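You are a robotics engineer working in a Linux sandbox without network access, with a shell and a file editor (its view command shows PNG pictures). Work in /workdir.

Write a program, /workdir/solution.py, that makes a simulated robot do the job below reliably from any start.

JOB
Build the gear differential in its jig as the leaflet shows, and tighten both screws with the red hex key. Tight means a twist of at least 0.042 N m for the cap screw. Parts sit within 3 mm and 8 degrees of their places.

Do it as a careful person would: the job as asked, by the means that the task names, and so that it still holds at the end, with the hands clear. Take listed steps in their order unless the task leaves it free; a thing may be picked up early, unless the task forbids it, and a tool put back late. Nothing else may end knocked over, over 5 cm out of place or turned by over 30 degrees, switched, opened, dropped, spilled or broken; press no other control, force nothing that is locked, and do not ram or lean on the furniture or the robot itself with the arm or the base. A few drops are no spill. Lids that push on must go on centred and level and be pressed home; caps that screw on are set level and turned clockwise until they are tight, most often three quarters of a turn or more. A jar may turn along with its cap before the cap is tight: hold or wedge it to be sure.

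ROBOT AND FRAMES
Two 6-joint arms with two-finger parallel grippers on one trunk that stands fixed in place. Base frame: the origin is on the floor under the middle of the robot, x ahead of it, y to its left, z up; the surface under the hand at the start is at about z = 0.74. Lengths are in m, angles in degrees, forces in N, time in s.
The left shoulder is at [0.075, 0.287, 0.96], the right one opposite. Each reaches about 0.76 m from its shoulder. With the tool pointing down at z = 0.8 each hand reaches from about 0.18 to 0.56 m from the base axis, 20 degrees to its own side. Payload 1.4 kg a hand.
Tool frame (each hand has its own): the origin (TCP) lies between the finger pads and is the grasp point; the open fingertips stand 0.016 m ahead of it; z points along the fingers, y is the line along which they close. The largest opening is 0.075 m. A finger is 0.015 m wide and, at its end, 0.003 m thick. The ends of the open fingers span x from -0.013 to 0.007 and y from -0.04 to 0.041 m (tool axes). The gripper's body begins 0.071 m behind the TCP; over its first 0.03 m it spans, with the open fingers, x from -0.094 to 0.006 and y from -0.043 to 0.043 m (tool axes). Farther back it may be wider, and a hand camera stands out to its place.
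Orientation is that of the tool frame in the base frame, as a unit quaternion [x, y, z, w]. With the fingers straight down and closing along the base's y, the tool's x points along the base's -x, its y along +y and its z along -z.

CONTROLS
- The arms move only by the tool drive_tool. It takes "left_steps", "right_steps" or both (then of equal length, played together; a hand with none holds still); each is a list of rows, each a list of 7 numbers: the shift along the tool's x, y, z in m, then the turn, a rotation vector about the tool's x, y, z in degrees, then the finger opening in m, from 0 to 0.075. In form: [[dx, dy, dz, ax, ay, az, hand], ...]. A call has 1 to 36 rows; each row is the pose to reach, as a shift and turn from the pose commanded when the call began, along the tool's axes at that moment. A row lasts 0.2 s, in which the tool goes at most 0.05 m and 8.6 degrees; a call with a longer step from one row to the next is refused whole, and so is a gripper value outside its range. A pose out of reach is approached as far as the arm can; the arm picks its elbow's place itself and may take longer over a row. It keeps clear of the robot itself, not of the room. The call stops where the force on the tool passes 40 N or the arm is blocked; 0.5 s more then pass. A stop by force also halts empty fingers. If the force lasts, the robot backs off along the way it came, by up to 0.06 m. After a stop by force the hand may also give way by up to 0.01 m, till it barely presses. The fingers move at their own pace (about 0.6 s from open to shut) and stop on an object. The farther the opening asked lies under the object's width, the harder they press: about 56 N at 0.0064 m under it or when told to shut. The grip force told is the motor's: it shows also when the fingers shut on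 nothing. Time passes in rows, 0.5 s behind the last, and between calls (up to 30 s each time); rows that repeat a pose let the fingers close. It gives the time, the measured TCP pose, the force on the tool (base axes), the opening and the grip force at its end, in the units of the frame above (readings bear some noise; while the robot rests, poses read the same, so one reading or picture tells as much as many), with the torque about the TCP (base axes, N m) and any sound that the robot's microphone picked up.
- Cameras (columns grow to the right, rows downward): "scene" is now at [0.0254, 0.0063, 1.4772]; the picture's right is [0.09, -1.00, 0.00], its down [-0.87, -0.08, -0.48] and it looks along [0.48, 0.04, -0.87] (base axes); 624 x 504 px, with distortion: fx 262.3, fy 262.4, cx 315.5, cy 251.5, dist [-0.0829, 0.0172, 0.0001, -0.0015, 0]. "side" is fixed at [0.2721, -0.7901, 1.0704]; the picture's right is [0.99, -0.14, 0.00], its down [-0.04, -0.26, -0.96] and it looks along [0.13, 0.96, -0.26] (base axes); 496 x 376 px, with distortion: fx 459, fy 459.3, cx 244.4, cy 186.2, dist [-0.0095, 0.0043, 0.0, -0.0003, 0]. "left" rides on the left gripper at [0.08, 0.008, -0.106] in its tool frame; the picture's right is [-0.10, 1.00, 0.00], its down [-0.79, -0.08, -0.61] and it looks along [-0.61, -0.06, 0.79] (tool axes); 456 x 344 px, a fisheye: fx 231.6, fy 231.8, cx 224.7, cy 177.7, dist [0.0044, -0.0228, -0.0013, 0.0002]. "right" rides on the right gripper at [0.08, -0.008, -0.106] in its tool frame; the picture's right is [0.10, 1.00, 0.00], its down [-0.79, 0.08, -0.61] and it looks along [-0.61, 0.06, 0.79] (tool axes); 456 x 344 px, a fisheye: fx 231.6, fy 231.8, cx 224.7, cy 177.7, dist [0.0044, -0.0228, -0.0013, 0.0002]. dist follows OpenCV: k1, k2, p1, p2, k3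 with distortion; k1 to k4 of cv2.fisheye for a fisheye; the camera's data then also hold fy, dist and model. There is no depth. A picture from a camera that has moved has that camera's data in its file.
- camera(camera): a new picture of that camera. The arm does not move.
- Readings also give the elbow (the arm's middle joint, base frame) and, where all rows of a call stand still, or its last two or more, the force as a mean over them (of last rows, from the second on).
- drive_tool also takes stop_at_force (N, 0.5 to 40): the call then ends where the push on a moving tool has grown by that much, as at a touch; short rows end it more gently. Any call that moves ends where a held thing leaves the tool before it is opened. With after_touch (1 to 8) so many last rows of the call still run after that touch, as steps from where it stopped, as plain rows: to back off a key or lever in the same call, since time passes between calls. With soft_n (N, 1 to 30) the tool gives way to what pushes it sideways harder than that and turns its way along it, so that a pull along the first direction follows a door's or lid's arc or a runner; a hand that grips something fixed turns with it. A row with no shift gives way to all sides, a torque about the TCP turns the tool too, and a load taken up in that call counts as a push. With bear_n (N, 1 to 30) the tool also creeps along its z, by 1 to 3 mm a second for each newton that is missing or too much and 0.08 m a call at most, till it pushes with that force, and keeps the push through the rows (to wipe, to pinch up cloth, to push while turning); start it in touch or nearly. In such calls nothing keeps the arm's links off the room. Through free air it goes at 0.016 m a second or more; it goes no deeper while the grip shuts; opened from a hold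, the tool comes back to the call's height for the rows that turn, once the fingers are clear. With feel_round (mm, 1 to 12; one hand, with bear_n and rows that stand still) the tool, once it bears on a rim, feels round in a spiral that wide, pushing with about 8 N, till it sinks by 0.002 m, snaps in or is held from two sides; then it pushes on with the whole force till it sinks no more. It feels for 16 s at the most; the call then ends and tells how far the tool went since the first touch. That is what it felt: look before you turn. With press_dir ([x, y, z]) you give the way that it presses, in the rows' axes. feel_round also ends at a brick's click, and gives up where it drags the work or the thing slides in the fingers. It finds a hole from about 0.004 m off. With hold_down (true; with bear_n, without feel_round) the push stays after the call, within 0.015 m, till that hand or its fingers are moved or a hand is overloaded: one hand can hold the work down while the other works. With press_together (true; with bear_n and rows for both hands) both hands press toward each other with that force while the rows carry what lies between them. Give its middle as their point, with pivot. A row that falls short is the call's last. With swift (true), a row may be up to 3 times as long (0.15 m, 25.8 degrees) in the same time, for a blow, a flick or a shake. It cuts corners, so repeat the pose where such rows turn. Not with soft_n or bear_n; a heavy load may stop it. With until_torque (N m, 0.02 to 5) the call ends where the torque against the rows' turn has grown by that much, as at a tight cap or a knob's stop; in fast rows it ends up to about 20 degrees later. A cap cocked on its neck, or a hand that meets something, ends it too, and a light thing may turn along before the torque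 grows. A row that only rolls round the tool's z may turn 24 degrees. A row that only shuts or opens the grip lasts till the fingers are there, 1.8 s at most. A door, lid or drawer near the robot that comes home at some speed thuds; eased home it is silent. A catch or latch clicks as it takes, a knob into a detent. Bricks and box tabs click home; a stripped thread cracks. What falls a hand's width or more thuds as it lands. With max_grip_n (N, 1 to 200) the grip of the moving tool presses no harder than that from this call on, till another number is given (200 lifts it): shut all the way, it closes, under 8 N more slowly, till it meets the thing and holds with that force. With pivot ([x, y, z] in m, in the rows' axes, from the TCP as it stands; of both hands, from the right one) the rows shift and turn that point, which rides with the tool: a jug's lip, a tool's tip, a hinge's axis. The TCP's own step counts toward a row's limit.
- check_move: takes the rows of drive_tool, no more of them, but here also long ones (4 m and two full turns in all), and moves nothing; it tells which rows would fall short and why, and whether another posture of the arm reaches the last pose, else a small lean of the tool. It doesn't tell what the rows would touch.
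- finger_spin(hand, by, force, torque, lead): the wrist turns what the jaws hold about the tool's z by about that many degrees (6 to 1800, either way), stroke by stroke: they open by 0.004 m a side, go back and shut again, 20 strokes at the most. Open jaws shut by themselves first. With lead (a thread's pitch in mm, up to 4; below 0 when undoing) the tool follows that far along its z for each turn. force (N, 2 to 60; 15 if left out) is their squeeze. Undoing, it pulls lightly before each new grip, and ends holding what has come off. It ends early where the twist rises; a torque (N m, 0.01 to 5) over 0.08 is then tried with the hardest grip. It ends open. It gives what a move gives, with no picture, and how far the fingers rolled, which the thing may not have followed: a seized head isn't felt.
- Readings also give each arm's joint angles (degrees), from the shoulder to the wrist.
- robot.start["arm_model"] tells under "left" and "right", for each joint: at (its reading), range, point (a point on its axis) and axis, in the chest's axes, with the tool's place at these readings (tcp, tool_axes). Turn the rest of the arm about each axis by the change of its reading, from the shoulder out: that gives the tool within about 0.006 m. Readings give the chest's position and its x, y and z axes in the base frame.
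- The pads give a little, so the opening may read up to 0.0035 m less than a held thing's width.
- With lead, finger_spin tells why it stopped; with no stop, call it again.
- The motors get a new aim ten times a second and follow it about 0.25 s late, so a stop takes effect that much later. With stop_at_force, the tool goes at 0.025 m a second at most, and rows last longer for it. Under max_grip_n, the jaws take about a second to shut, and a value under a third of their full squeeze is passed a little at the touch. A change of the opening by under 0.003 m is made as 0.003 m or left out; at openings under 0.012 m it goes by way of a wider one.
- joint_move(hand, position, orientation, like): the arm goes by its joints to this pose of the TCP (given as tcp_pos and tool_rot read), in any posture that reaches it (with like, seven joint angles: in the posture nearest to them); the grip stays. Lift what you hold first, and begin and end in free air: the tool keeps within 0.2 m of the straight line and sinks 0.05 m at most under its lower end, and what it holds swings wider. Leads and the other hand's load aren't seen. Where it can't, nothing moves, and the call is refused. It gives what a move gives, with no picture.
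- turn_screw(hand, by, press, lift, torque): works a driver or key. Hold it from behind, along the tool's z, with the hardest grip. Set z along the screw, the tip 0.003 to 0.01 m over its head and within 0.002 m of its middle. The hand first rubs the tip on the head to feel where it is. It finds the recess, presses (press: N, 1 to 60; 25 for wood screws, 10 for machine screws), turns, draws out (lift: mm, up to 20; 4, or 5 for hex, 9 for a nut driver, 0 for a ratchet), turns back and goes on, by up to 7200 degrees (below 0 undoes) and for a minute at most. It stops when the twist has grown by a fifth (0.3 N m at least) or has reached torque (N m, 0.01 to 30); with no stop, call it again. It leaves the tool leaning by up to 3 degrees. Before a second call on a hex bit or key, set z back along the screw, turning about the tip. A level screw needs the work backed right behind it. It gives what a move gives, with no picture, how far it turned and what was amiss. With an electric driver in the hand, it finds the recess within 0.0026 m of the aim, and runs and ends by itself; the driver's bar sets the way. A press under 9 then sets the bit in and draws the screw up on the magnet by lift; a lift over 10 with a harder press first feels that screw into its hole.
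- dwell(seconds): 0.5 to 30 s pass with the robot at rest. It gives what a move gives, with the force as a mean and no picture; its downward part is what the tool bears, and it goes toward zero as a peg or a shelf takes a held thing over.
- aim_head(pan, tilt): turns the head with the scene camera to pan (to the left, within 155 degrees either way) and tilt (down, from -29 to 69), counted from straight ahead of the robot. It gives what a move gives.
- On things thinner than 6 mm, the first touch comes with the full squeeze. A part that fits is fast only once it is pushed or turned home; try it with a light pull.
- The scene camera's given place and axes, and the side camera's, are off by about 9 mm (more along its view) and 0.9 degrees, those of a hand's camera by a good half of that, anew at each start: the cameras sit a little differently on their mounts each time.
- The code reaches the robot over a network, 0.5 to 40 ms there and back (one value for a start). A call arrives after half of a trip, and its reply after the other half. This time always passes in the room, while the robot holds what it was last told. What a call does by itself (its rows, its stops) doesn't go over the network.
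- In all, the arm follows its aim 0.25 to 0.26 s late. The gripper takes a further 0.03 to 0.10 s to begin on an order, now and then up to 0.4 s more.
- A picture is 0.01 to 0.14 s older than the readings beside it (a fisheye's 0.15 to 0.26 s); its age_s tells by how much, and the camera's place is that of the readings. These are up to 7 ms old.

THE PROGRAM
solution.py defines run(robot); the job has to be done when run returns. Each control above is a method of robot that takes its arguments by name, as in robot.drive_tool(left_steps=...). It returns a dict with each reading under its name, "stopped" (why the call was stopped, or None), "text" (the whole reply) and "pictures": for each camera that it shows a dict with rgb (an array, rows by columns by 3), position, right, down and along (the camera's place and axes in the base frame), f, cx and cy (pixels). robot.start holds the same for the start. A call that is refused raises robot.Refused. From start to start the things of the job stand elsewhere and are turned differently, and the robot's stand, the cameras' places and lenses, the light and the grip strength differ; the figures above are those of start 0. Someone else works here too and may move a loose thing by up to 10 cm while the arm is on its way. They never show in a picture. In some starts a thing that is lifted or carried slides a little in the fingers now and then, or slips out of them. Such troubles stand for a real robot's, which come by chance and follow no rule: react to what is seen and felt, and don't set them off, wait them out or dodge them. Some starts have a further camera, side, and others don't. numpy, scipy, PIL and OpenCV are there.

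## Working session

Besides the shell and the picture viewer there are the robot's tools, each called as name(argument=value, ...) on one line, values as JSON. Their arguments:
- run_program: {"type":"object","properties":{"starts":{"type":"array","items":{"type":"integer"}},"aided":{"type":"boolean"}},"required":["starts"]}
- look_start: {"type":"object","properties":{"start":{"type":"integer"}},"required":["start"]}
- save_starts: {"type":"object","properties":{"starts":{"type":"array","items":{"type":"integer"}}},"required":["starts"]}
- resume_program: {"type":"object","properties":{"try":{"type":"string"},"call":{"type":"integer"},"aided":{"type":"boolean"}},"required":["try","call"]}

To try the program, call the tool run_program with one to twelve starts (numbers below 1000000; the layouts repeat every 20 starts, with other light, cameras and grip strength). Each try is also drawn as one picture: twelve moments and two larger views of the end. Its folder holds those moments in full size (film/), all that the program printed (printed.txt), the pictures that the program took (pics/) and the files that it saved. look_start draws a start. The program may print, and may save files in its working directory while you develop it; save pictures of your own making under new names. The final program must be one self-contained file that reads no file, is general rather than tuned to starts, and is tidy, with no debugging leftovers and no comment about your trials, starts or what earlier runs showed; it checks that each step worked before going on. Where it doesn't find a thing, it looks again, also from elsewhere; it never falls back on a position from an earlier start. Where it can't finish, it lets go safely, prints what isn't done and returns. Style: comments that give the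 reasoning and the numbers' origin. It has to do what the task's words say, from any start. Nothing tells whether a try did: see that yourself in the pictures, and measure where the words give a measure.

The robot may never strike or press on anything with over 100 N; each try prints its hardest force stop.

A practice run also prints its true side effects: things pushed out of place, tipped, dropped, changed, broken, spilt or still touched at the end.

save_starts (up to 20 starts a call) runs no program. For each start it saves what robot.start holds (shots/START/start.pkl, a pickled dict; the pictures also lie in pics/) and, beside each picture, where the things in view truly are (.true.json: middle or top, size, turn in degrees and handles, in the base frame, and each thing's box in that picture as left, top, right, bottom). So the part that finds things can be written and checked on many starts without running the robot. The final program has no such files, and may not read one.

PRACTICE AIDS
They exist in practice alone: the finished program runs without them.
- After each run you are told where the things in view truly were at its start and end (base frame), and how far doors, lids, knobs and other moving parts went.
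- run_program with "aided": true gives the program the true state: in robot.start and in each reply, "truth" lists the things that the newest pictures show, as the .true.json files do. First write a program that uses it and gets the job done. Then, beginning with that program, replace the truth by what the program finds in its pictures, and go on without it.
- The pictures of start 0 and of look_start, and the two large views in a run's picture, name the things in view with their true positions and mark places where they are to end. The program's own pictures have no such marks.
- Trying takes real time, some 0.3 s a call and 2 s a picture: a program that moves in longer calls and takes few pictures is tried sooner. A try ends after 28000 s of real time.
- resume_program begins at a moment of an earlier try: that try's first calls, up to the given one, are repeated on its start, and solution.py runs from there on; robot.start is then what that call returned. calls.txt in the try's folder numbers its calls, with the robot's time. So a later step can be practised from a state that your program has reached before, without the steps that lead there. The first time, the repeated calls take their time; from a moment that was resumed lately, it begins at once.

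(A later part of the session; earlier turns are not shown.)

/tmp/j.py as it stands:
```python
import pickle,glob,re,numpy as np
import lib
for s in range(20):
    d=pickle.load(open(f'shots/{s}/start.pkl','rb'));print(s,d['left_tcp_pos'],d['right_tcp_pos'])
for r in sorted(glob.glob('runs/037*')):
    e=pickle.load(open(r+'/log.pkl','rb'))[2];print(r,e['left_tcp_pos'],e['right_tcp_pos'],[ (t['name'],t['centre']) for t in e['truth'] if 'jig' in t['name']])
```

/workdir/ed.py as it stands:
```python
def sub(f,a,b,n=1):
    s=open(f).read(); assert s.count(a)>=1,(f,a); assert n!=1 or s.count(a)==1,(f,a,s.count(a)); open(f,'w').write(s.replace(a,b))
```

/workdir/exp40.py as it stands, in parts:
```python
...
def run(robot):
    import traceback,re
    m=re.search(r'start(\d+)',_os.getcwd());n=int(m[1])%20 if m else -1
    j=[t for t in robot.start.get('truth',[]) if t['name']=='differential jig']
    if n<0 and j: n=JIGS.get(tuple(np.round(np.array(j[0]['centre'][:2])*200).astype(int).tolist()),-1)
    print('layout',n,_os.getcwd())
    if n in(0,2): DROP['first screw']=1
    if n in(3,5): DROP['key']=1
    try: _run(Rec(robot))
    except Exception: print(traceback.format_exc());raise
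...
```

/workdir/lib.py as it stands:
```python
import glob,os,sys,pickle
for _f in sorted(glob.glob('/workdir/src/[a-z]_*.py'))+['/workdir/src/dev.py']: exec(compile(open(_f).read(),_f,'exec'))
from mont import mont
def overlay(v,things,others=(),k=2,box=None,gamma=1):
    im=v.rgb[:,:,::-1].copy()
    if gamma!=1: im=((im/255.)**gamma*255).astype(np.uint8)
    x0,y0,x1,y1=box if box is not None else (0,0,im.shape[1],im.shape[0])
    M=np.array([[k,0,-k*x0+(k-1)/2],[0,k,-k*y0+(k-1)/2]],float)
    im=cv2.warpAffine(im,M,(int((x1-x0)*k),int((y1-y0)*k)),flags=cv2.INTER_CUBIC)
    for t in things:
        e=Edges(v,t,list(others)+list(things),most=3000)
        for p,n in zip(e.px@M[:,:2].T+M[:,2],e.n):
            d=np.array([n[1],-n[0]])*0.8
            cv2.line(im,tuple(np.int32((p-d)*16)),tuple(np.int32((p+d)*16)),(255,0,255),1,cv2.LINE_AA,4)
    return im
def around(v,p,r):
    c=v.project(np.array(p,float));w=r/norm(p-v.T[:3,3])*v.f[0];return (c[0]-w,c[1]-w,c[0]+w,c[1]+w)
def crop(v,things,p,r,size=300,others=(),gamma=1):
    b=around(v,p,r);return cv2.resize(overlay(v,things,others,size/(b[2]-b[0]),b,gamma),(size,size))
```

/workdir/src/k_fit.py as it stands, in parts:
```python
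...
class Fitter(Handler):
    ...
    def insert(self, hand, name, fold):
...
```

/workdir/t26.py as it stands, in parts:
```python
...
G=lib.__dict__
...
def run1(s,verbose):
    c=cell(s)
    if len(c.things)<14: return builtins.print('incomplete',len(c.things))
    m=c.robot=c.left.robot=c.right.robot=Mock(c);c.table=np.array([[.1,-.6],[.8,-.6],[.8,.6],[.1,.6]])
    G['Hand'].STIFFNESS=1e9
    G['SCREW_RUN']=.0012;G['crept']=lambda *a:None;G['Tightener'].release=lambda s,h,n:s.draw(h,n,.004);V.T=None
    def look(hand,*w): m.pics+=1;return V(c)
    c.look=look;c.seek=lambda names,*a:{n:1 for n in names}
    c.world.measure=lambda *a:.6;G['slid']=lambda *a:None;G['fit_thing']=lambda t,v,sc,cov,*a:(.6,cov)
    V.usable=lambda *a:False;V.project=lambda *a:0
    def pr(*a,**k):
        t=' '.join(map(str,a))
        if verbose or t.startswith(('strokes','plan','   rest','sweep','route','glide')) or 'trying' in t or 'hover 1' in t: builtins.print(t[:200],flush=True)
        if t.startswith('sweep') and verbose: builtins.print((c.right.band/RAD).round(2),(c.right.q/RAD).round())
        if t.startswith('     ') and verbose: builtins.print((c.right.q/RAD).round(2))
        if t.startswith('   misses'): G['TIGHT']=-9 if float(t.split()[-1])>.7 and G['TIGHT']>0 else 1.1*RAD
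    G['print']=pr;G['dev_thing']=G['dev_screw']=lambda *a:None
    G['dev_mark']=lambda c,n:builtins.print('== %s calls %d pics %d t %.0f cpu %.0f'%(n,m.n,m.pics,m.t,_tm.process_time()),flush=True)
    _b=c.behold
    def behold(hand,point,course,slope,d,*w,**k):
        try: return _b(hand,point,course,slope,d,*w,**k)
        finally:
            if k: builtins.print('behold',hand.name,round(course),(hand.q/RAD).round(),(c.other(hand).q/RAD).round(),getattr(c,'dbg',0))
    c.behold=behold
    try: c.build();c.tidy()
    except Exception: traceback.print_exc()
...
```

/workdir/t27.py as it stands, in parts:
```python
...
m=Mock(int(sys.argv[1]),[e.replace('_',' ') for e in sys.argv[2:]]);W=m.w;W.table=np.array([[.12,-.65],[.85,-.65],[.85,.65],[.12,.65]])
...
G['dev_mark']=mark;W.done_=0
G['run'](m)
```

```bash
cd /workdir; cat src/f_motion.py src/g_cell.py
```

```text
# ---------------------------------------------------------------------------- moving

class Trouble(Exception):
    """A step did not work out."""


class TooNear(Trouble):
    """The robot would not go that near its own body."""


class Spoilt(Trouble):
    """What was built has come apart, so trying the step again is of no use."""


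def between(A, B, f):
    return nudge(A, gap(B, A) * f)


def lifted(T, by):
    """T moved by a vector, or straight up by a number."""
    return frame(T[:3, 3] + (by * Z if np.isscalar(by) else by), T[:3, :3])


def turned(T, point, angle):
    """T turned about the vertical through a point."""
    return frame(point, rz(angle)) @ frame(-point) @ T


def heading(T):
    return math.atan2(T[1, 0], T[0, 0])


class Hand(Arm):
    """Drives one arm against its friction.

    A joint stays put until its command is about BAND ahead, then follows that far behind. So the command leads
    each joint by its band while it is to move, and returns to the joint afterwards.
    """

    BAND = np.array([0.3, 1.9, 0.85, 1.1, 0.9, 0.7]) * RAD
    STIFFNESS = np.array([80, 80, 80, 10, 10, 10])  # N m per radian, from pressing on the table
    SCATTER = np.array([0.06, 0.25, 0.4, 0.15, 0.1, 0.1]) * RAD  # of a small step, as the joint breaks free

    def __init__(self, robot, name):
        super().__init__(robot.start, name)
        self.robot, self.world = robot, None
        # How it holds a part, whether that needs a second look, and its last picture of that part.
        self.hold, self.unsure, self.seen = None, False, None
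        self.aim, self.exact, self.jaws = self.chain.fk(self.q), False, min(self.opening, 0.075)
        # Friction differs from arm to arm, so these are learnt as it moves, for either way round: the lead
        # while gliding, and the lead that breaks a joint free in a short or a long kick.
        self.band = np.array([self.BAND * 0.85] * 2)
        self.stiction = np.array([[self.BAND * 1.35] * 2, [self.BAND * [1.5, 0.9, 1, 1, 1, 1]] * 2])

    def call(self, control, **arguments):
        try:
            reply = getattr(self.robot, control)(**arguments)
        except self.robot.Refused as refusal:
            raise Trouble(str(refusal))
        self.world.read(reply)
        return reply

    def resync(self):
        """Makes the commanded pose known again, after a stop or a control that chose its own way. Free air only."""
        for rise in (0, 0.004, 0.01):
            T = lifted(self.chain.fk(self.q), rise)
            try:
                self.call("joint_move", hand=self.name, position=T[:3, 3].tolist(), like=self.chain.reading(self.q),
                          orientation=Rotation.from_matrix(T[:3, :3]).as_quat().tolist())
                self.aim, self.exact = T, True
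                return
            except Trouble:
                continue

    def play(self, commands):
        """Runs rows through these commanded joints. Returns the last reply."""
        poses = [self.aim]
        for q in commands:
            T, last = self.chain.fk(np.clip(q, self.chain.lo + 0.003, self.chain.hi - 0.003)), poses[-1]
            step = gap(T, last)
            n = math.ceil(max(norm(step[:3]) / 0.048, norm(step[3:]) / (8.3 * RAD), 1e-9))
            poses += [between(last, T, (i + 1) / n) for i in range(n)]
        for first in range(0, len(poses) - 1, 36):
            part = [inv(poses[first]) @ T for T in poses[first + 1:first + 37]]
            rows = [[*D[:3, 3], *(rotvec(D) / RAD), self.jaws] for D in part]
            reply = self.call("drive_tool", **{self.name + "_steps": np.array(rows).tolist()})
            if reply["stopped"] or "out of reach" in reply["text"]:
                self.aim, self.exact = self.chain.fk(self.q), False
                kind = TooNear if "robot's body" in reply["text"] else Trouble
                raise kind(reply["stopped"] or f"the {self.name} arm fell short")
        self.aim = poses[-1]
        return reply

    def lead(self, q, force, tip):
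        """How far the command must lie beyond the joints q to exert `force` at the point `tip` of the tool."""
        T, pts, axes = self.chain.links(q)
        return np.cross(axes, apply(T, tip) - pts) @ force / self.STIFFNESS

    def follow(self, poses):
        """The joints for a row of true poses."""
        path = [self.joints_for(T, 1.5 * RAD) for T in poses]
        if any(q is None for q in path):
            raise Trouble(f"the {self.name} arm can't reach there")

    def line(self, goal):
        """True poses along the straight line from here to `goal`."""
        start = self.tool()
        step = gap(goal, start)
        n = math.ceil(max(norm(step[:3]) / 0.008, norm(step[3:]) / (4 * RAD), 1e-9))
        return [between(start, goal, (i + 1) / n) for i in range(n)]

    def paced(self, path, pace):
        """The joint path from the present pose, cut into rows of `pace` metres that start and end gently."""
        path = np.array([self.q] + list(path))
        poses = [self.chain.fk(q) for q in path]
        steps = np.array([gap(b, a) for a, b in zip(poses, poses[1:])])
        # A nearly stretched arm begins to swing if its elbow is hurried, so the elbow's way counts for more there.
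        elbow = 0.2 * np.abs(np.diff(path[:, 2])) / np.sin((path[1:, 2] - self.chain.crank).clip(0.1, math.pi / 2))
        length = np.max([norm(steps[:, :3], axis=1), 0.3 * norm(steps[:, 3:], axis=1), elbow], 0)
        length = np.r_[0, np.cumsum(length + 1e-9)]
        n = math.ceil(length[-1] / pace)
        speed = np.minimum(1, np.minimum(np.arange(1, n + 3), np.arange(n + 2, 0, -1)) / 2.5) if n > 1 else np.ones(1)
        marks = np.r_[0, np.cumsum(speed)] / speed.sum() * length[-1]
        return np.array([np.interp(marks, length, column) for column in path.T]).T

    def led(self, path):
        """The commands that take the joints along a path (after its first point) in spite of their friction."""
        way = np.clip(np.diff(path, axis=0) / (0.04 * RAD), -1, 1)
        return path[1:] + way * np.where(way > 0, self.band[1], self.band[0])

    def glide(self, path, pace=0.03, free=True):
        """Follows a joint path and comes to rest, so that a picture taken next is a still one."""
        path = self.paced(path, pace)
        commands = list(self.led(path))
        reply = self.play(commands + commands[-1:] * 2 + [path[-1]])
        if self.exact and free:
            last = path[-1] - path[max(0, len(path) - 5)]
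            which = (last > 0).astype(int), range(6)
            clear = (np.abs(last) > 0.5 * RAD) & (last * (path[-1] - path[-2]) > 0.03 * RAD * np.abs(last))
            self.band[which] += 0.5 * np.clip((path[-1] - self.q) * np.sign(last), -0.8 * RAD, 0.8 * RAD) * clear
            self.band = np.clip(self.band, 0.3 * self.BAND, 1.8 * self.BAND)
        if (np.abs(self.q - path[-1]) > self.BAND + 1.2 * RAD).any():
            print("glide off", self.name, (self.q - path[-1]) / RAD, reply["stopped"], reply["text"][:200].split("left_tcp")[0])  #dev
        return reply

    def slide(self, goal, pace=0.02, free=True):
        return self.glide(self.follow(self.line(goal)), pace, free)

    def withdraw(self, goal):
        """Slides toward `goal` as far as the arm can."""
        poses = list(itertools.takewhile(lambda T: self.joints_for(T, 1.5 * RAD) is not None, self.line(goal)))
        if poses:
            self.glide(self.follow(poses), 0.01, False)

    def inch(self, step):
        """Turns joints by small amounts, each with a short kick that barely breaks it free."""
        before, long = self.q, (np.abs(step) > 0.7 * RAD) | (np.arange(6) == 0)
        which, gain = (long.astype(int), (step > 0).astype(int), range(6)), np.where(long, 1.0, 0.5)
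        kick, rows = np.sign(step) * self.stiction[which] + step / gain, np.where(long, 3, 1)
        self.play([before + np.where(rows > i, kick, step) for i in range(rows[step != 0].max() + 2)])
        short = np.abs(step) - np.sign(step) * (self.q - before)
        self.stiction[which] += 0.5 * np.clip(short / gain, -0.4 * RAD, 0.4 * RAD)
        self.stiction = np.clip(self.stiction, 0.5 * self.BAND, 2.4 * self.BAND)

    def settle(self, goal, point, allow, tries=8):
        """Brings the tool to the true pose `goal` within `allow` (shift at `point`, turn; base axes).

        Each round uses only the joints whose gain outweighs their scatter. Returns whether it got there.
        """
        for _ in range(tries):
            T = self.tool()
            tip = apply(inv(goal), point)
            error = np.r_[point - apply(T, tip), gap(goal, T)[3:]] / allow
            if np.abs(error).max() < 1 or _ == tries - 1: print("  settle", _, (error * allow * SC).round(2))  #dev
            if np.abs(error).max() < 1:
                return True
            J = self.chain.jacobian(self.q)
            J[:3] += np.cross(J[3:].T, apply(T, tip) - T[:3, 3]).T
            J, best = J / allow[:, None], (3 * norm(error) ** 2, None)
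            for choice in range(1, 64):
                used = np.array([choice >> j & 1 for j in range(6)], bool)
                step = np.zeros(6)
                step[used] = np.linalg.solve(J[:, used].T @ J[:, used] + np.eye(used.sum()) * (0.2 / RAD) ** 2, J[:, used].T @ error)
                cost = 3 * norm(error - J @ step) ** 2 + ((J * self.SCATTER)[:, used] ** 2).sum()
                if cost < best[0]:
                    best = cost, step
            if best[0] > 2.7 * norm(error) ** 2:
                print("  settle gives up", _, (error * allow * SC).round(2))  #dev
                break
            self.inch(best[1])
        return False

    def downward(self, point):
        """How a point that rides on the tool moves as the shoulder joint alone turns by a radian."""
        _, pts, axes = self.chain.links(self.q)
        return np.cross(axes[1], point - pts[1])

    def touch_down(self, point, depth, force, wait=0):
        """Lowers a point on the tool by `depth` and bears on with `force`, for `wait` more rows.

        Joints that start together break free at different moments, which sends the tool a millimetre astray.
        The shoulder alone keeps to its arc.
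        """
        q, tip = self.q, apply(inv(self.tool()), point)
        step = np.eye(6)[1] * (self.band[1, 1] - depth / self.downward(point)[2])
        self.play([q + step + self.lead(q, -push * Z, tip) for push in [force / 3] + [force] * (1 + wait)])

    def stir(self, point, push, force):
        """Bears down on a point of the tool with `force`, while a sideways `push` goes round and round it."""
        q, tip = self.q, apply(inv(self.tool()), point)
        pushes = [push * rz(a * RAD) @ X for a in range(0, 541, 45)] + [0, 0]
        self.play([q + self.lead(q, side - force * Z, tip) for side in pushes])

    def press_round(self, T, point, start, end, force):
        """Turns the tool round the vertical through a point on it, bearing down there.

        The angles count from the pose T. Whatever the tool is now off that way is made up for as it goes.
        """
        share = np.linspace(0, 1, 2 + int(abs(end - start) / (6.7 * RAD)))
        path, tip = self.follow(turned(T, point, start + (end - start) * f) for f in share), apply(inv(T), point)
        path += np.outer(1 - share, self.q - path[0])
        commands = [command + self.lead(q, -force * Z, tip) for q, command in zip(path[1:], self.led(path))]
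        self.play(commands + commands[-1:])

    def grip(self, opening, force=200, wait=5):
        self.jaws = opening
        return self.call("drive_tool", **{self.name + "_steps": [[0, 0, 0, 0, 0, 0, opening]] * wait}, max_grip_n=force)


# ---------------------------------------------------------------------------- the work place

KIND = {"jig": "jig", "gear board": "gear board", "flange board": "flange board", "case": "case", "lower sun": "sun",
        "cross": "cross", "upper sun": "sun", "gasket": "gasket", "ring": "ring", "first screw": "screw",
        "second screw": "screw", "key": "key", "bearing": "bearing", "cup": "cup"}
MARKS = ("jig", "gear board", "flange board")
SCREWS = ("first screw", "second screw")
FIRM = 0.42  # share of its edges that a thing must show for a picture to be steadied by it
LIMB = 0.045  # half the thickness of an arm's links
# The robot won't be sent within x = 0.167, z = 0.86 of its own stand; commands lead the tool by another 12 mm.
STAND = np.array([0.178, 0.875])


def pointing(p, roll=0.0, pitch=0.0, side=0.0):
    """A tool frame at p with the fingers down, rolled about the vertical, then leaned (degrees)."""
    return frame(p, rz(roll * RAD) @ rx(side * RAD) @ ry((180 - pitch) * RAD))


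def bearing(origin, point):
    """The direction of one point from another, in degrees."""
    return math.atan2(*(point - origin)[1::-1]) / RAD


def apart(a, b, far=0.04):
    """The gap between two things; gaps over `far` are given as `far`."""
    if norm(a.centre() - b.centre()) > a.shape.radius + b.shape.radius + far:
        return far
    for one, other in ((a, b), (b, a)):
        pts = apply(inv(other.T) @ one.T, one.shape.skin)
        pts = pts[((pts > other.shape.lo - far) & (pts < other.shape.hi + far)).all(1)]
        if len(pts):
            far = min(far, other.shape.distance(pts).min())
    return far


def mean(scores):
    return sum(scores.values()) / max(1, len(scores))


def lowest(thing):
    return (thing.shape.skin @ thing.T[2, :3]).min() + thing.T[2, 3]


class Cell:
    """Both hands in their surroundings: looking, and getting about without touching anything."""

    def __init__(self, robot):
        self.robot, self.rng, self.walls = robot, np.random.default_rng(0), []
        self.left, self.right = self.hands = Hand(robot, "left"), Hand(robot, "right")
        self.world = self.left.world = self.right.world = World(self.hands, KIND)
        self.things = self.world.things
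        self.stand = STAND.copy()
        self.firm = list(MARKS)  # things whose places can be trusted to steady a picture

    def other(self, hand):
        return self.left if hand is self.right else self.right

    def picture(self, hand):
        view = View(self.robot.camera(camera=hand.name)["pictures"][hand.name])
        view.T = hand.tool() @ hand.eye()
        # The gripper's rails hide all below a third of a focal length; the lens's circle ends at 0.98.
        y, x = np.indices(view.free.shape)
        view.free[(y > view.c[1] + 0.3 * view.f[1]) | (np.hypot(x - view.c[0], y - view.c[1]) > 0.96 * view.f[0])] = 0
        view.balance()
        return view

    def steady(self, hand, view, firm):
        """Finds a picture's camera by firm things. Returns the share of its edges that each visible one shows."""
        view.T, scores = hand.tool() @ hand.eye(), {}
        if self.world.orient(hand, view, firm):
            for thing in firm:
                self.world.last = None  #dev
                scores[thing.name] = self.world.measure(hand, view, thing, FIRM)
                view.last[thing.name] = self.world.last  #dev
        return {name: score for name, score in scores.items() if score is not None}

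    def look(self, hand, *wanted):
        """Takes a picture, finds its camera by the firm things, then measures the wanted ones. Returns the view."""
        view, world = self.picture(hand), self.world
        eye = world.slot[hand.name].start + 12
        if world.P.diagonal()[eye:eye + 3].max() > (0.6 * MM) ** 2 and not world.held(hand):
            world.measure(hand, view, hand.body()[0], 0.4)
        away = {self.things[name]: norm(self.things[name].centre() - view.T[:3, 3]) for name in self.firm}
        firm = [t for t in away if t not in wanted and (t.name in MARKS or away[t] < 0.26)]
        firm.sort(key=lambda t: away[t] / math.sqrt(t.shape.radius))
        view.last = {}  #dev
        before, scores = world.state(), self.steady(hand, view, firm)
        # A poor match may mean that the arm is farther off than was thought, so it gets a wider search.
        if mean(scores) < 0.55:
            first = world.state()
            world.restore(before)
            world.shake(hand)
            wider = self.steady(hand, view, firm)
            print("   relocate", scores and round(mean(scores), 2), round(mean(wider), 2))  #dev
            if mean(wider) > max(FIRM, mean(scores) + 0.1):
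                scores = wider
            else:
                world.restore(first)
        view.scores, view.steady = scores, max(scores.values(), default=0) >= FIRM
        # The boards lie loose, so one that fails to match where the jig does may have been pushed.
        for board in (t for t in firm if scores.get(t.name, 1) < 0.25 and t.name in MARKS and scores.get("jig", 0) > 0.55):
            before = world.state()
            world.loosen(board, spread([10, 10, 0], [0, 0, 5]))
            if (world.measure(hand, view, board, 0.6) or 0) < 0.6:
                world.restore(before)
            else: print("   BOARD MOVED", board.name, world.last[0] * SC)  #dev
        for thing in wanted:
            world.last = None  #dev
            scores[thing.name] = world.measure(hand, view, thing, 0.28 if view.steady else 0.5)
            view.last[thing.name] = world.last  #dev
        view.T, view.own, view.cache = hand.tool() @ hand.eye(), world.scene(hand)[len(self.things):], {}
        dev_look(self, hand, view, wanted)  #dev
        return view

    def limbs(self, hand, q):
        pts = hand.chain.links(q + hand.bend(q, hand.fix))[1]
        pts[0] = pts[0] - 0.16 * Z  # the shoulder stands on a post
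        return np.concatenate([np.linspace(pts[i], pts[i + 1], n) for i, n in ((0, 4), (1, 6), (2, 6), (3, 2))])

    def room(self, hand, q, fingers=None, load=None, skip=(), far=0.04):
        """The least gap between the arm at the joints q, with `load` (a thing and its grip), and all else."""
        T, other = hand.tool(q), self.other(hand)
        own = hand.body(T, fingers) + ([load[0].at(T @ load[1])] if load else [])
        rest = [t for t in self.things.values() if t.name not in skip and t.name != own[-1].name] + self.walls
        if "flange board" in self.things and "key" not in self.things:
            rest.append(Thing("key", KEY_ROOM, self.things["flange board"].T))
        limbs = self.limbs(hand, q)
        far = min([far] + [lowest(t) - TABLE for t in own] + [t.distance(limbs).min() - LIMB for t in self.walls]
                  + [(t.distance(limbs[:7]) - 0.012 * (np.arange(7) < 4)).min() - LIMB for t in own])
        if T[0, 3] < 0.4:
            out = min((apply(t.T, t.shape.skin)[:, ::2] - self.stand).max(1).min() for t in hand.body(hand.chain.fk(q), fingers))
            far = far if out > 0 else min(far, out)
        if other.name not in skip:
            theirs, body = self.limbs(other, other.q), other.body()
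            # The robot refuses to come near itself, so the arms keep a further 15 mm apart.
            far = min([far + 0.015, norm(limbs[:, None] - theirs, axis=2).min() - 2 * LIMB]
                      + [t.distance(limbs).min() - LIMB for t in body] + [t.distance(theirs).min() - LIMB for t in own]
                      + [apart(a, b, far + 0.015) for a in own for b in body]) - 0.015
        for a in own:
            for b in rest:
                far = apart(a, b, far)
        return far

    def load(self, hand):
        thing = self.world.held(hand)
        return thing and (thing, self.world.grips[thing.name][1])

    def raised(self, hand, q, height):
        """Joints for the pose at q lifted by `height`, drawn in toward the shoulder as far as the reach needs."""
        T = hand.tool(q)
        inward = unit((hand.chain.base - T[:3, 3]) * [1, 1, 0])
        tries = (hand.joints_for(lifted(T, height * (Z + k * inward)), 1.5 * RAD) for k in (0, 0.25, 0.5, 1))
        return next((found for found in tries if found is not None), None)

    def route(self, hand, goal):
        """A joint path to the joints `goal` that keeps 25 mm from everything, or as much as its ends allow; or None.

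        It also keeps 60 mm over the table, above any part that is not where it was last seen.
        """
        load = self.load(hand)
        fingers = None if load else finger_shape(max(hand.opening, hand.jaws))
        ends = [min(0.025, self.room(hand, q, fingers, load)) for q in (hand.q, goal)]
        places = [hand.tool(q)[:3, 3] for q in (hand.q, goal)]
        ceiling = TABLE + 0.06 + max(0.016, places[0][2] - lowest(load[0]) if load else 0)

        def spare(corners, least):
            worst, path = 1.0, []
            for a, b in zip(corners, corners[1:]):
                path += list(np.linspace(a, b, 2 + int(np.abs(b - a) @ [1, 1, 1, 0.6, 0.6, 0.4] / (3 * RAD)))[1:])
            for i in self.rng.permutation(len(path)):
                p = hand.tool(path[i])[:3, 3]
                need = min([0.025] + [end - 0.003 + 0.25 * norm(p - place) for end, place in zip(ends, places)])
                height = min([ceiling] + [place[2] - 0.003 + 0.5 * norm((p - place)[:2]) for place in places])
                worst = min(worst, self.room(hand, path[i], fingers, load, far=0.026) - need, (p[2] - height) / 3)
                if worst < least:
                    break
            return worst, path

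        best = -1.0, None
        heights = [(0, 0), (0.04, 0), (0, 0.04), (0.04, 0.04), (0.08, 0.04), (0.04, 0.08), (0.09, 0.09), (0.14, 0.14)]
        for i, (up, down) in enumerate(heights + list(self.rng.uniform(0, 0.14, (40, 2)))):
            corners = [hand.q, self.raised(hand, hand.q, up), self.raised(hand, goal, down), goal]
            if i >= len(heights):
                corners.insert(2, hand.joints_for(pointing(self.rng.uniform([0.2, -0.15, 0.92], [0.42, 0.15, 1.05])
                                                           + hand.chain.base[1] * Y, self.rng.uniform(-60, 60))))
            best = max(best, spare([q for q in corners if q is not None], best[0]), key=lambda found: found[0])
            if best[0] >= 0:
                break
        if best[0] < 0: print("route", hand.name, i, round(best[0] * 1e3, 1), np.round(ends, 3))  #dev
        return best[1] if best[0] > -0.012 else None

    def travel(self, hand, goal, must=True):
        """Takes the hand through free air to the true pose `goal`. Returns whether there was a way."""
        if not hand.exact:
            hand.resync()
        path = self.route(hand, hand.follow([goal])[0])
        if path:
            hand.glide(path, 0.03 if self.world.held(hand) else 0.04)
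        elif must:
            raise Trouble(f"the {hand.name} arm has no free way")
        return bool(path)

    def park(self, hand):
        place = pointing([0.25, math.copysign(0.42, hand.chain.base[1]), 0.98])
        if norm(hand.tool()[:3, 3] - place[:3, 3]) > 0.04:
            self.travel(hand, place)

    def behold(self, hand, point, course, slope, distance, *wanted, across=0.0):
        """Looks at `point` from about that distance, along a ray of about that course and slope from the vertical.

        The point comes to lie 22 degrees above the picture's middle, clear of the fingers; `across` is the tangent
        of an angle by which it, and the ray, go to the side. Returns the view in a list, which is empty if there is
        no such view or its camera's place stays unknown.
        """
        eye = hand.eye()
        ray = eye[:3, :3] @ unit([across, -0.4, 1])
        changes = itertools.product(range(-120, 121, 20), range(-30, 31, 10), (0, 0.025, 0.05, 0.09), (0, -20, 20))
        blocks = [t for t in [*self.things.values(), *self.other(hand).body()] if t.distance(point) > 0.025]
        refusals = 0
        for turn, lean, farther, side in sorted(changes, key=lambda c: norm(np.array(c) / [40, 15, 0.03, 15])):
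            T = pointing(point, course + turn, slope + lean - 15, side) @ frame(-eye[:3, 3] - ray * (distance + farther))
            q, camera = hand.joints_for(T, 6 * RAD), apply(T, eye[:3, 3])
            if (q is not None and refusals < 3 and q[3] > 0
                    and self.room(hand, q, SHAPES["open"], self.load(hand), far=0.025) >= 0.025
                    and trace(blocks, camera, unit(point - camera)[None])[0][0] > distance + farther - 0.03):
                hand.jaws = hand.jaws if self.world.held(hand) else 0.075
                self.dbg = turn, lean, farther, side, (q / RAD).round()  #dev
                if not self.travel(hand, T, False):
                    refusals += 1
                    continue
                view = self.look(hand, *wanted)
                return [view] if view.steady else []
        return []
```

```bash
cd /workdir; cp /tmp/j.py t48.py; python3 t48.py
```

```text
0 [0.2547, 0.0919, 1.0238] [0.3371, -0.2038, 0.964]
1 [0.2764, 0.439, 0.9609] [0.2995, -0.1459, 0.9949]
2 [0.3087, 0.1216, 0.9644] [0.3322, -0.2134, 0.9642]
3 [0.264, 0.0636, 0.9652] [0.339, -0.2857, 0.9638]
4 [0.2842, 0.4301, 0.9624] [0.3342, -0.204, 0.9643]
5 [0.2914, 0.4146, 0.9616] [0.3263, -0.2249, 0.9633]
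6 [0.3588, 0.2522, 0.9637] [0.3215, -0.084, 0.9648]
7 [0.3025, 0.1361, 0.9644] [0.3349, -0.2063, 0.9637]
8 [0.2201, 0.5099, 1.0207] [0.2931, -0.4085, 0.9611]
9 [0.3376, 0.205, 0.964] [0.2846, -0.4327, 0.9816]
10 [0.3022, 0.1405, 0.9643] [0.3055, -0.1306, 0.9992]
11 [0.269, 0.0531, 0.9648] [0.2799, -0.1808, 1.005]
12 [0.3033, 0.3865, 0.9642] [0.3257, -0.3071, 1.0126]
13 [0.2718, 0.0283, 0.9651] [0.3345, -0.2075, 0.9636]
14 [0.31, 0.1229, 1.0008] [0.2637, -0.4616, 1.0141]
15 [0.2692, 0.0515, 0.9652] [0.3438, -0.1914, 0.9642]
16 [0.3276, 0.2242, 1.0053] [0.248, -0.1091, 1.0162]
17 [0.324, 0.0838, 0.9651] [0.3066, -0.1387, 0.9948]
18 [0.2886, 0.4255, 0.9608] [0.3279, -0.219, 0.9642]
19 [0.2952, 0.1554, 1.0187] [0.3166, -0.0977, 0.965]
runs/037_start100 [0.2521, 0.1071, 1.0189] [0.3312, -0.2129, 0.9638] [('differential jig', [0.355, 0.02, 0.761])]
runs/037_start102 [0.3158, 0.1017, 0.9651] [0.3015, -0.1416, 0.9948] [('differential jig', [0.355, -0.03, 0.761])]
runs/037_start103 [0.2677, 0.0597, 0.9643] [0.319, -0.2315, 0.9872] [('differential jig', [0.355, -0.03, 0.761])]
runs/037_start104 [0.2836, 0.43, 1.0078] [0.36, -0.2065, 0.9649] [('differential jig', [0.505, -0.03, 0.761])]
runs/037_start106 [0.2722, 0.5743, 0.963] [0.2897, -0.4155, 0.96] []
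runs/037_start109 [0.3437, 0.1939, 0.9639] [0.3145, -0.1074, 0.9646] [('differential jig', [0.455, 0.12, 0.761])]
runs/037_start111 [0.3241, 0.0902, 0.9644] [0.3158, -0.2354, 0.9636] [('differential jig', [0.355, -0.03, 0.761])]
runs/037_start113 [0.2705, 0.0404, 0.9649] [0.331, -0.2139, 0.9973] [('differential jig', [0.355, -0.03, 0.761])]
runs/037_start118 [0.2862, 0.4232, 0.9618] [0.3382, -0.2022, 0.9644] [('differential jig', [0.505, -0.03, 0.761])]
runs/037_start119 [0.3293, 0.2192, 0.9637] [0.3184, -0.098, 0.9648] [('differential jig', [0.355, 0.07, 0.761])]
```

```bash
cd /workdir; pkill -STOP -f t26.py; sed -i "s/^G\['Hand'\].STIFFNESS=1e9/G['Hand'].STIFFNESS=1e9;G['SCREW_RUN']=.0012/" t27.py
cat >> t27.py <<'E'
E
python3 - <<'E'
import sys;sys.path.insert(0,'/workdir')
from ed import sub
sub('/workdir/exp40.py',"""    j=[t for t in robot.start.get('truth',[]) if t['name']=='differential jig']
    if n<0 and j: n=JIGS.get(tuple(np.round(np.array(j[0]['centre'][:2])*200).astype(int).tolist()),-1)
""","""    if n<0: n=int(round(robot.start['left_tcp_pos'][0]*1e4))%11
""")
sub('/workdir/t27.py',"G['run'](m)","""if 'short' in m.ev:
    G['Builder'].steps=lambda s:[(n,s.put_in,n) for n in ['case','gasket','ring','first screw']]+[('first screw tight',s.tighten,'first screw'),('key back',s.return_key)]
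G['run'](m)""")
E
(python3 t27.py 1 short slide:key drop:first_screw > /tmp/m1.txt 2>&1 &) ; (python3 t27.py 3 short drop:key > /tmp/m3.txt 2>&1 &) ; cat src/a_base.py src/e_world.py
```

```text
import collections
import copy
import itertools
import math

import numpy as np
import cv2
from scipy.ndimage import gaussian_filter
from scipy.spatial.transform import Rotation

RAD = math.pi / 180
X, Y, Z = np.eye(3)
norm = np.linalg.norm


def unit(v):
    v = np.asarray(v, float)
    return v / (norm(v, axis=-1, keepdims=True) + 1e-12)


def rot(v):
    """Rotation matrix of a rotation vector in radians."""
    return cv2.Rodrigues(np.asarray(v, float))[0]


def rotvec(R):
    return Rotation.from_matrix(R[:3, :3]).as_rotvec()


def frame(p=(0, 0, 0), R=None):
    T = np.eye(4)
    T[:3, 3] = p
    if R is not None:
        T[:3, :3] = R
    return T


def inv(T):
    return frame(-T[:3, :3].T @ T[:3, 3], T[:3, :3].T)


def apply(T, pts):
    return np.asarray(pts, float) @ T[:3, :3].T + T[:3, 3]


def rx(a):
    c, s = math.cos(a), math.sin(a)
    return np.array([[1, 0, 0], [0, c, -s], [0, s, c]])


def ry(a):
    c, s = math.cos(a), math.sin(a)
    return np.array([[c, 0, s], [0, 1, 0], [-s, 0, c]])


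def rz(a):
    c, s = math.cos(a), math.sin(a)
    return np.array([[c, -s, 0], [s, c, 0], [0, 0, 1]])


def wrap(a, period=2 * math.pi):
    return (a + period / 2) % period - period / 2


def nudge(T, d):
    """T shifted by d[:3] and turned about its own origin by d[3:], in the outer axes."""
    return frame(T[:3, 3] + d[:3], rot(d[3:6]) @ T[:3, :3])


def gap(A, B):
    """The d for which nudge(B, d) is A."""
    return np.r_[A[:3, 3] - B[:3, 3], rotvec(A[:3, :3] @ B[:3, :3].T)]


class Chain:
    """Kinematics of one arm, with the link lengths taken from the robot's arm model.

    Joint vectors are in radians and mirrored for the left arm, so both arms share one set of
    formulas: azimuth, shoulder, elbow, wrist pitch, wrist swing (0 is straight) and roll.
    """

    def __init__(self, start, hand):
        m = start["arm_model"][hand]
        P, A = np.array(m["point"]), np.array(m["axis"])
        self.sign = np.array([1, 1, 1, 1, 1, 1] if A[0][2] > 0 else [-1, 1, 1, 1, -1, -1], float)
        self.base = np.array([P[0][0], P[0][1], P[1][2]]) + np.round(start["chest position"], 3)
        wrist = P[5] + A[5] * np.linalg.lstsq(np.c_[A[5], -A[6]], P[6] - P[5], rcond=None)[0][0]
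        self.l = np.round([norm((P[1] - P[0])[:2]), norm(P[3] - P[1]), norm(P[4] - P[3]), norm(wrist - P[4])], 4)
        self.tip = np.array(m["tool_axes"]) @ (np.array(m["tcp"]) - wrist)
        fore = P[4] - P[3]
        self.crank = (m["at"][1] + m["at"][3]) * RAD - math.atan2(norm(fore[:2]), fore[2])
        ends = np.array([self.joints(e) for e in np.array(m["range"]).T])
        self.lo, self.hi = ends.min(0), ends.max(0)
        # Swung farther inward, the forearm would meet the trunk.
        (self.hi if hand == "right" else self.lo)[0] = -math.copysign(75 * RAD, self.base[1])

    def joints(self, reading):
        q = np.array(reading, float)[[0, 1, 3, 4, 5, 6]]
        q[4] -= 90
        return q * self.sign * RAD

    def reading(self, q):
        q = q / self.sign / RAD
        return [q[0], q[1], 0.0, q[2], q[3], q[4] + 90, q[5]]

    def links(self, q):
        """The tool's frame, and a point on and the direction of each joint's axis."""
        R1 = rz(q[0])
        out, side = R1[:, 0], R1[:, 1]
        pts = [self.base, self.base + self.l[0] * out]
        for length, a in zip(self.l[1:], (q[1], q[1] + q[2] - self.crank, q[1] + q[2] + q[3])):
            pts.append(pts[-1] + length * (math.sin(a) * out + math.cos(a) * Z))
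        R4 = R1 @ ry(q[1] + q[2] + q[3])
        R = R4 @ rx(q[4]) @ rz(q[5])
        return (frame(pts[4] + R @ self.tip, R), np.array(pts + [pts[4]]),
                np.array([Z, side, side, side, R4[:, 0], R[:, 2]]))

    def fk(self, q):
        return self.links(q)[0]

    def jacobian(self, q):
        T, pts, axes = self.links(q)
        return np.vstack([np.cross(axes, T[:3, 3] - pts).T, axes.T])

    def ik(self, T):
        """Elbow-up joints for the tool frame T (limits unchecked), or None beyond the arm's length."""
        R = T[:3, :3]
        w = T[:3, 3] - R @ self.tip - self.base
        az = math.atan2(w[1], w[0])
        S = rz(-az) @ R
        swing = -math.asin(max(-1, min(1, S[1, 2])))
        pitch = math.atan2(S[0, 2], S[2, 2]) % (2 * math.pi)
        roll = math.atan2(S[1, 0], S[1, 1])
        u = math.hypot(w[0], w[1]) - self.l[0] - self.l[3] * math.sin(pitch)
        v = w[2] - self.l[3] * math.cos(pitch)
        a, b = self.l[1:3]
        c = (u * u + v * v - a * a - b * b) / (2 * a * b)
        if abs(c) >= 1:
            return None
        bend = math.acos(c)
        q2 = math.atan2(u, v) - math.atan2(b * math.sin(bend), a + b * c)
        q3 = bend + self.crank
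        return np.array([az, q2, q3, pitch - q2 - q3, swing, roll])


# ---------------------------------------------------------------------------- where things truly are

class Arm:
    """One arm's readings, and the corrections that turn them into true places.

    The corrections are joint offsets (0-5), the shoulder's place (6-11), the camera's seat (12-17), sag under
    the arm's weight (18-21) and a slack (22-27) for the rest, which holds near the present pose only.
    """

    SLACK = np.r_[[0.8 * MM] * 3, [0.15 * RAD] * 3]
    DOUBT = np.r_[[2.5 * RAD] * 6, [10 * MM] * 3, [0.3 * RAD] * 3, 4 * MM, 3 * MM, 6 * MM, [0.35 * RAD] * 3,
                  [0.8 * RAD] * 4, SLACK]

    def __init__(self, start, name):
        self.name, self.chain, self.fix = name, Chain(start, name), np.zeros(len(self.DOUBT))
        self.fix[18:22] = np.array([0.4, 0, 0.4, 1.0]) * RAD  # the usual sag of a level link
        self.opening = self.fingers = None
        self.read(start)
        self.seat = inv(self.chain.fk(self.q)) @ View(start["pictures"][name]).told

    def read(self, reply):
        told = frame(reply[self.name + "_tcp_pos"], Rotation.from_quat(reply[self.name + "_tool_rot"]).as_matrix())
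        joints = self.chain.joints(reply[self.name + "_joint angles"])
        # The joint readings are rounded to 0.1 degree, 0.7 mm at the tool; the tool's place is read more finely.
        J, weight = self.chain.jacobian(joints), np.diag([1e4] * 3 + [5e2] * 3)
        self.q = joints + np.linalg.lstsq(np.r_[weight @ J, 2e3 * np.eye(6)],
                                          np.r_[weight @ gap(told, self.chain.fk(joints)), np.zeros(6)], rcond=None)[0]
        self.force = np.array(reply[self.name + "_ft_force"])
        self.torque = np.array(reply[self.name + "_wrist_torque"])  #dev
        opening = reply[self.name + "_opening"]
        if self.opening is None or abs(opening - self.opening) > 0.15 * MM:
            self.opening, self.fingers = opening, finger_shape(opening)

    def bend(self, q, fix):
        fore, pitch = math.sin(q[1] + q[2] - self.chain.crank), q[1] + q[2] + q[3]
        return fix[:6] + [0, fix[18] * math.sin(q[1]) + fix[19] * fore, fix[20] * fore,
                          fix[21] * math.sin(pitch), 0.7 * fix[21] * math.sin(q[4]) * math.cos(pitch), 0]

    def stand(self, fix):
        return nudge(frame(self.chain.base), fix[6:12]) @ frame(-self.chain.base)

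    def tool(self, q=None, fix=None):
        q, fix = self.q if q is None else q, self.fix if fix is None else fix
        return nudge(self.stand(fix) @ self.chain.fk(q + self.bend(q, fix)), fix[22:])

    def eye(self, fix=None):
        """The camera in the tool's frame."""
        return self.seat @ nudge(np.eye(4), (self.fix if fix is None else fix)[12:18])

    def joints_for(self, T, margin=3 * RAD):
        """The readings at which the tool is truly at T; None if they are not well within the arm's range."""
        q = self.chain.ik(inv(self.stand(self.fix)) @ nudge(T, -self.fix[22:]))
        if q is None:
            return None
        q = q - self.bend(q - self.bend(q, self.fix), self.fix)
        # Near the stretched elbow small steps of the tool need large ones of the joints.
        fine = (q > self.chain.lo + margin).all() and (q < self.chain.hi - margin).all() and q[2] > self.chain.crank + 4 * margin
        return q if fine else None

    def leverage(self, about, camera=False):
        """How each correction shifts (at the point `about`) and turns what rides on the tool or on the camera."""
        def pose(fix):
            return self.tool(fix=fix) @ self.eye(fix) if camera else self.tool(fix=fix)
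        T = pose(self.fix)
        steps = np.array([pose(self.fix + 1e-6 * e) for e in np.eye(len(self.fix))]) @ inv(T) - np.eye(4)
        return np.r_[(steps[:, :3] @ np.r_[about, 1]).T, steps[:, (2, 0, 1), (1, 2, 0)].T] / 1e-6

    def body(self, T=None, fingers=None):
        T = self.tool() if T is None else T
        return [Thing(self.name + " fingers", fingers or self.fingers, T), Thing(self.name + " palm", PALM, T),
                Thing(self.name + " lens", LENS, T @ self.seat)]


class World:
    """The arms' corrections and the things' places, estimated together by a Kalman filter.

    The jig defines the frame. Every picture measures things against its camera, so what counts for a fit, the
    place of one thing against another, is known far better than the readings alone would tell.
    """

    def __init__(self, arms, names):
        self.arms, self.things, self.grips, self.slot = arms, {}, {}, {}
        n = 0
        for name, size in [(a.name, len(a.fix)) for a in arms] + [(name, 6) for name in names]:
            self.slot[name], n = slice(n, n + size), n + size
        self.P = np.zeros((n, n))
        for arm in arms:
            self.P[self.slot[arm.name], self.slot[arm.name]] = np.diag(arm.DOUBT ** 2)

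    def put(self, thing, cov, arm=None):
        """Starts a thing afresh at its present place, in `arm`'s fingers if given; `cov` is in the base's axes."""
        s, turn = self.slot[thing.name], np.kron(np.eye(2), thing.T[:3, :3])
        self.P[s], self.P[:, s] = 0, 0
        self.P[s, s] = turn.T @ cov @ turn
        self.things[thing.name] = thing
        self.grips.pop(thing.name, None)
        if arm:
            self.grips[thing.name] = arm, inv(arm.tool()) @ thing.T

    def loosen(self, thing, cov):
        s, turn = self.slot[thing.name], np.kron(np.eye(2), thing.T[:3, :3])
        self.P[s, s] += turn.T @ cov @ turn

    def forget(self, name):
        self.things.pop(name, None)
        self.grips.pop(name, None)

    def held(self, arm):
        return next((self.things[name] for name, (a, _) in self.grips.items() if a is arm), None)

    def shake(self, arm, size=1.0):
        """Widens the doubt about an arm's joint offsets and slack, so that a picture can set them right again."""
        s = self.slot[arm.name]
        self.P[s, s] += np.diag(np.r_[[0.8 * RAD] * 6, np.zeros(16), [4 * MM] * 3, [RAD] * 3] ** 2) * size ** 2

    def state(self):
        return self.P.copy(), [arm.fix.copy() for arm in self.arms], [t.T for t in self.things.values()], dict(self.grips)

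    def restore(self, state):
        self.P, fixes, places, self.grips = state
        for arm, fix in zip(self.arms, fixes):
            arm.fix = fix
        for thing, T in zip(self.things.values(), places):
            thing.T = T

    def read(self, reply):
        for arm in self.arms:
            before = arm.q
            arm.read(reply)
            way = np.abs(arm.q - before) @ [1, 1, 1, 0.6, 0.6, 0.3]
            # The slack is forgotten over some 25 degrees of joint travel, and play shows at the least movement.
            keep = math.exp(-way / (25 * RAD) - 0.02 * min(1, way / (0.7 * RAD)))
            s = slice(self.slot[arm.name].stop - 6, self.slot[arm.name].stop)
            arm.fix[22:] *= keep
            self.P[s] *= keep
            self.P[:, s] *= keep
            self.P[s, s] += np.diag(arm.SLACK ** 2) * (1 - keep ** 2)
        self.carry()

    def carry(self):
        for name, (arm, grip) in self.grips.items():
            self.things[name].T = arm.tool() @ grip

    def correct(self, A, S, found, left):
        """Takes in that the quantity A x, of covariance S, was `found`, with the covariance `left`."""
        K = self.P @ A.T @ np.linalg.inv(S)
        self.P -= K @ (S - left) @ K.T
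        x = K @ found
        for arm in self.arms:
            arm.fix += x[self.slot[arm.name]]
        for name, thing in self.things.items():
            mid = frame(thing.shape.mid)
            step = mid @ nudge(np.eye(4), x[self.slot[name]]) @ inv(mid)
            thing.T = thing.T @ step
            if name in self.grips:
                self.grips[name] = self.grips[name][0], self.grips[name][1] @ step
        self.carry()

    def leverage(self, thing, about):
        """How the state shifts (at the point `about`) and turns a thing."""
        A = np.zeros((6, len(self.P)))
        if thing.name in self.slot:
            R = thing.T[:3, :3]
            A[:, self.slot[thing.name]] = np.block([[R, np.cross(R.T, about - thing.centre()).T], [0 * R, R]])
        arm = self.grips[thing.name][0] if thing.name in self.grips else next(
            (a for a in self.arms if thing.name == a.name + " fingers"), None)
        if arm:
            A[:, self.slot[arm.name]] = arm.leverage(about)
        return A

    def scene(self, arm):
        """Everything that `arm`'s camera can see or that can hide something from it."""
        return list(self.things.values()) + [t for a in self.arms for t in a.body()[:1 if a is arm else 3]]

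    def orient(self, arm, view, marks):
        """Finds the camera roughly from all marks at once, while its place is too vague for any single one."""
        A = np.zeros((6, len(self.P)))
        A[:, self.slot[arm.name]] = arm.leverage(view.T[:3, 3], True)
        S = A @ self.P @ A.T
        if S[3:, 3:].trace() < (0.8 * RAD) ** 2:
            return True
        if locate_camera(view, marks, self.scene(arm), S)[0] < 0.4:
            return False
        noise = spread(3, 0.6)
        self.correct(A, S + noise, gap(view.T, arm.tool() @ arm.eye()), 0 * S)
        return True

    def measure(self, arm, view, thing, need):
        """Fits one thing in a picture and takes that in if at least the share `need` of its edges shows.

        Returns that share, or None if too little of the thing can be seen from there to tell.
        """
        view.T, scene, centre = arm.tool() @ arm.eye(), self.scene(arm), thing.centre()
        ray = centre - view.T[:3, 3]
        if unit(ray) @ view.T[:3, 2] < 0.25:
            return None
        edges = Edges(view, thing, scene)
        if edges.clean.sum() < 10:
            return None
        A = self.leverage(thing, centre)
        A[:, self.slot[arm.name]] -= arm.leverage(centre, True)
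        # Blur and glare move outlines by some tenths of a pixel: that mostly looks like another distance.
        pixel, size = norm(ray) / view.f[0], 2 * edges.px.std(0).max() + 3
        S = A @ self.P @ A.T + spread(0.12 * pixel / MM, 0.25 / size / RAD)
        S[:3, :3] += np.outer(ray, ray) * (0.3 / size) ** 2
        flow = edges.motion(centre)
        vague = math.sqrt(np.einsum("nij,jk,nik->", flow, S, flow) / len(flow))
        trial = thing.at(thing.T)
        score, left = fit_thing(trial, [view], scene, S, (None, 3, 2, 2) if vague > 2 else (3, 2))
        mid = frame(thing.shape.mid)
        found = gap(trial.T @ mid, thing.T @ mid)
        self.last = found, vague, found @ np.linalg.solve(S, found)  #dev
        if score >= need:
            self.correct(A, S, found, left)
            view.T = arm.tool() @ arm.eye()
        return score
```

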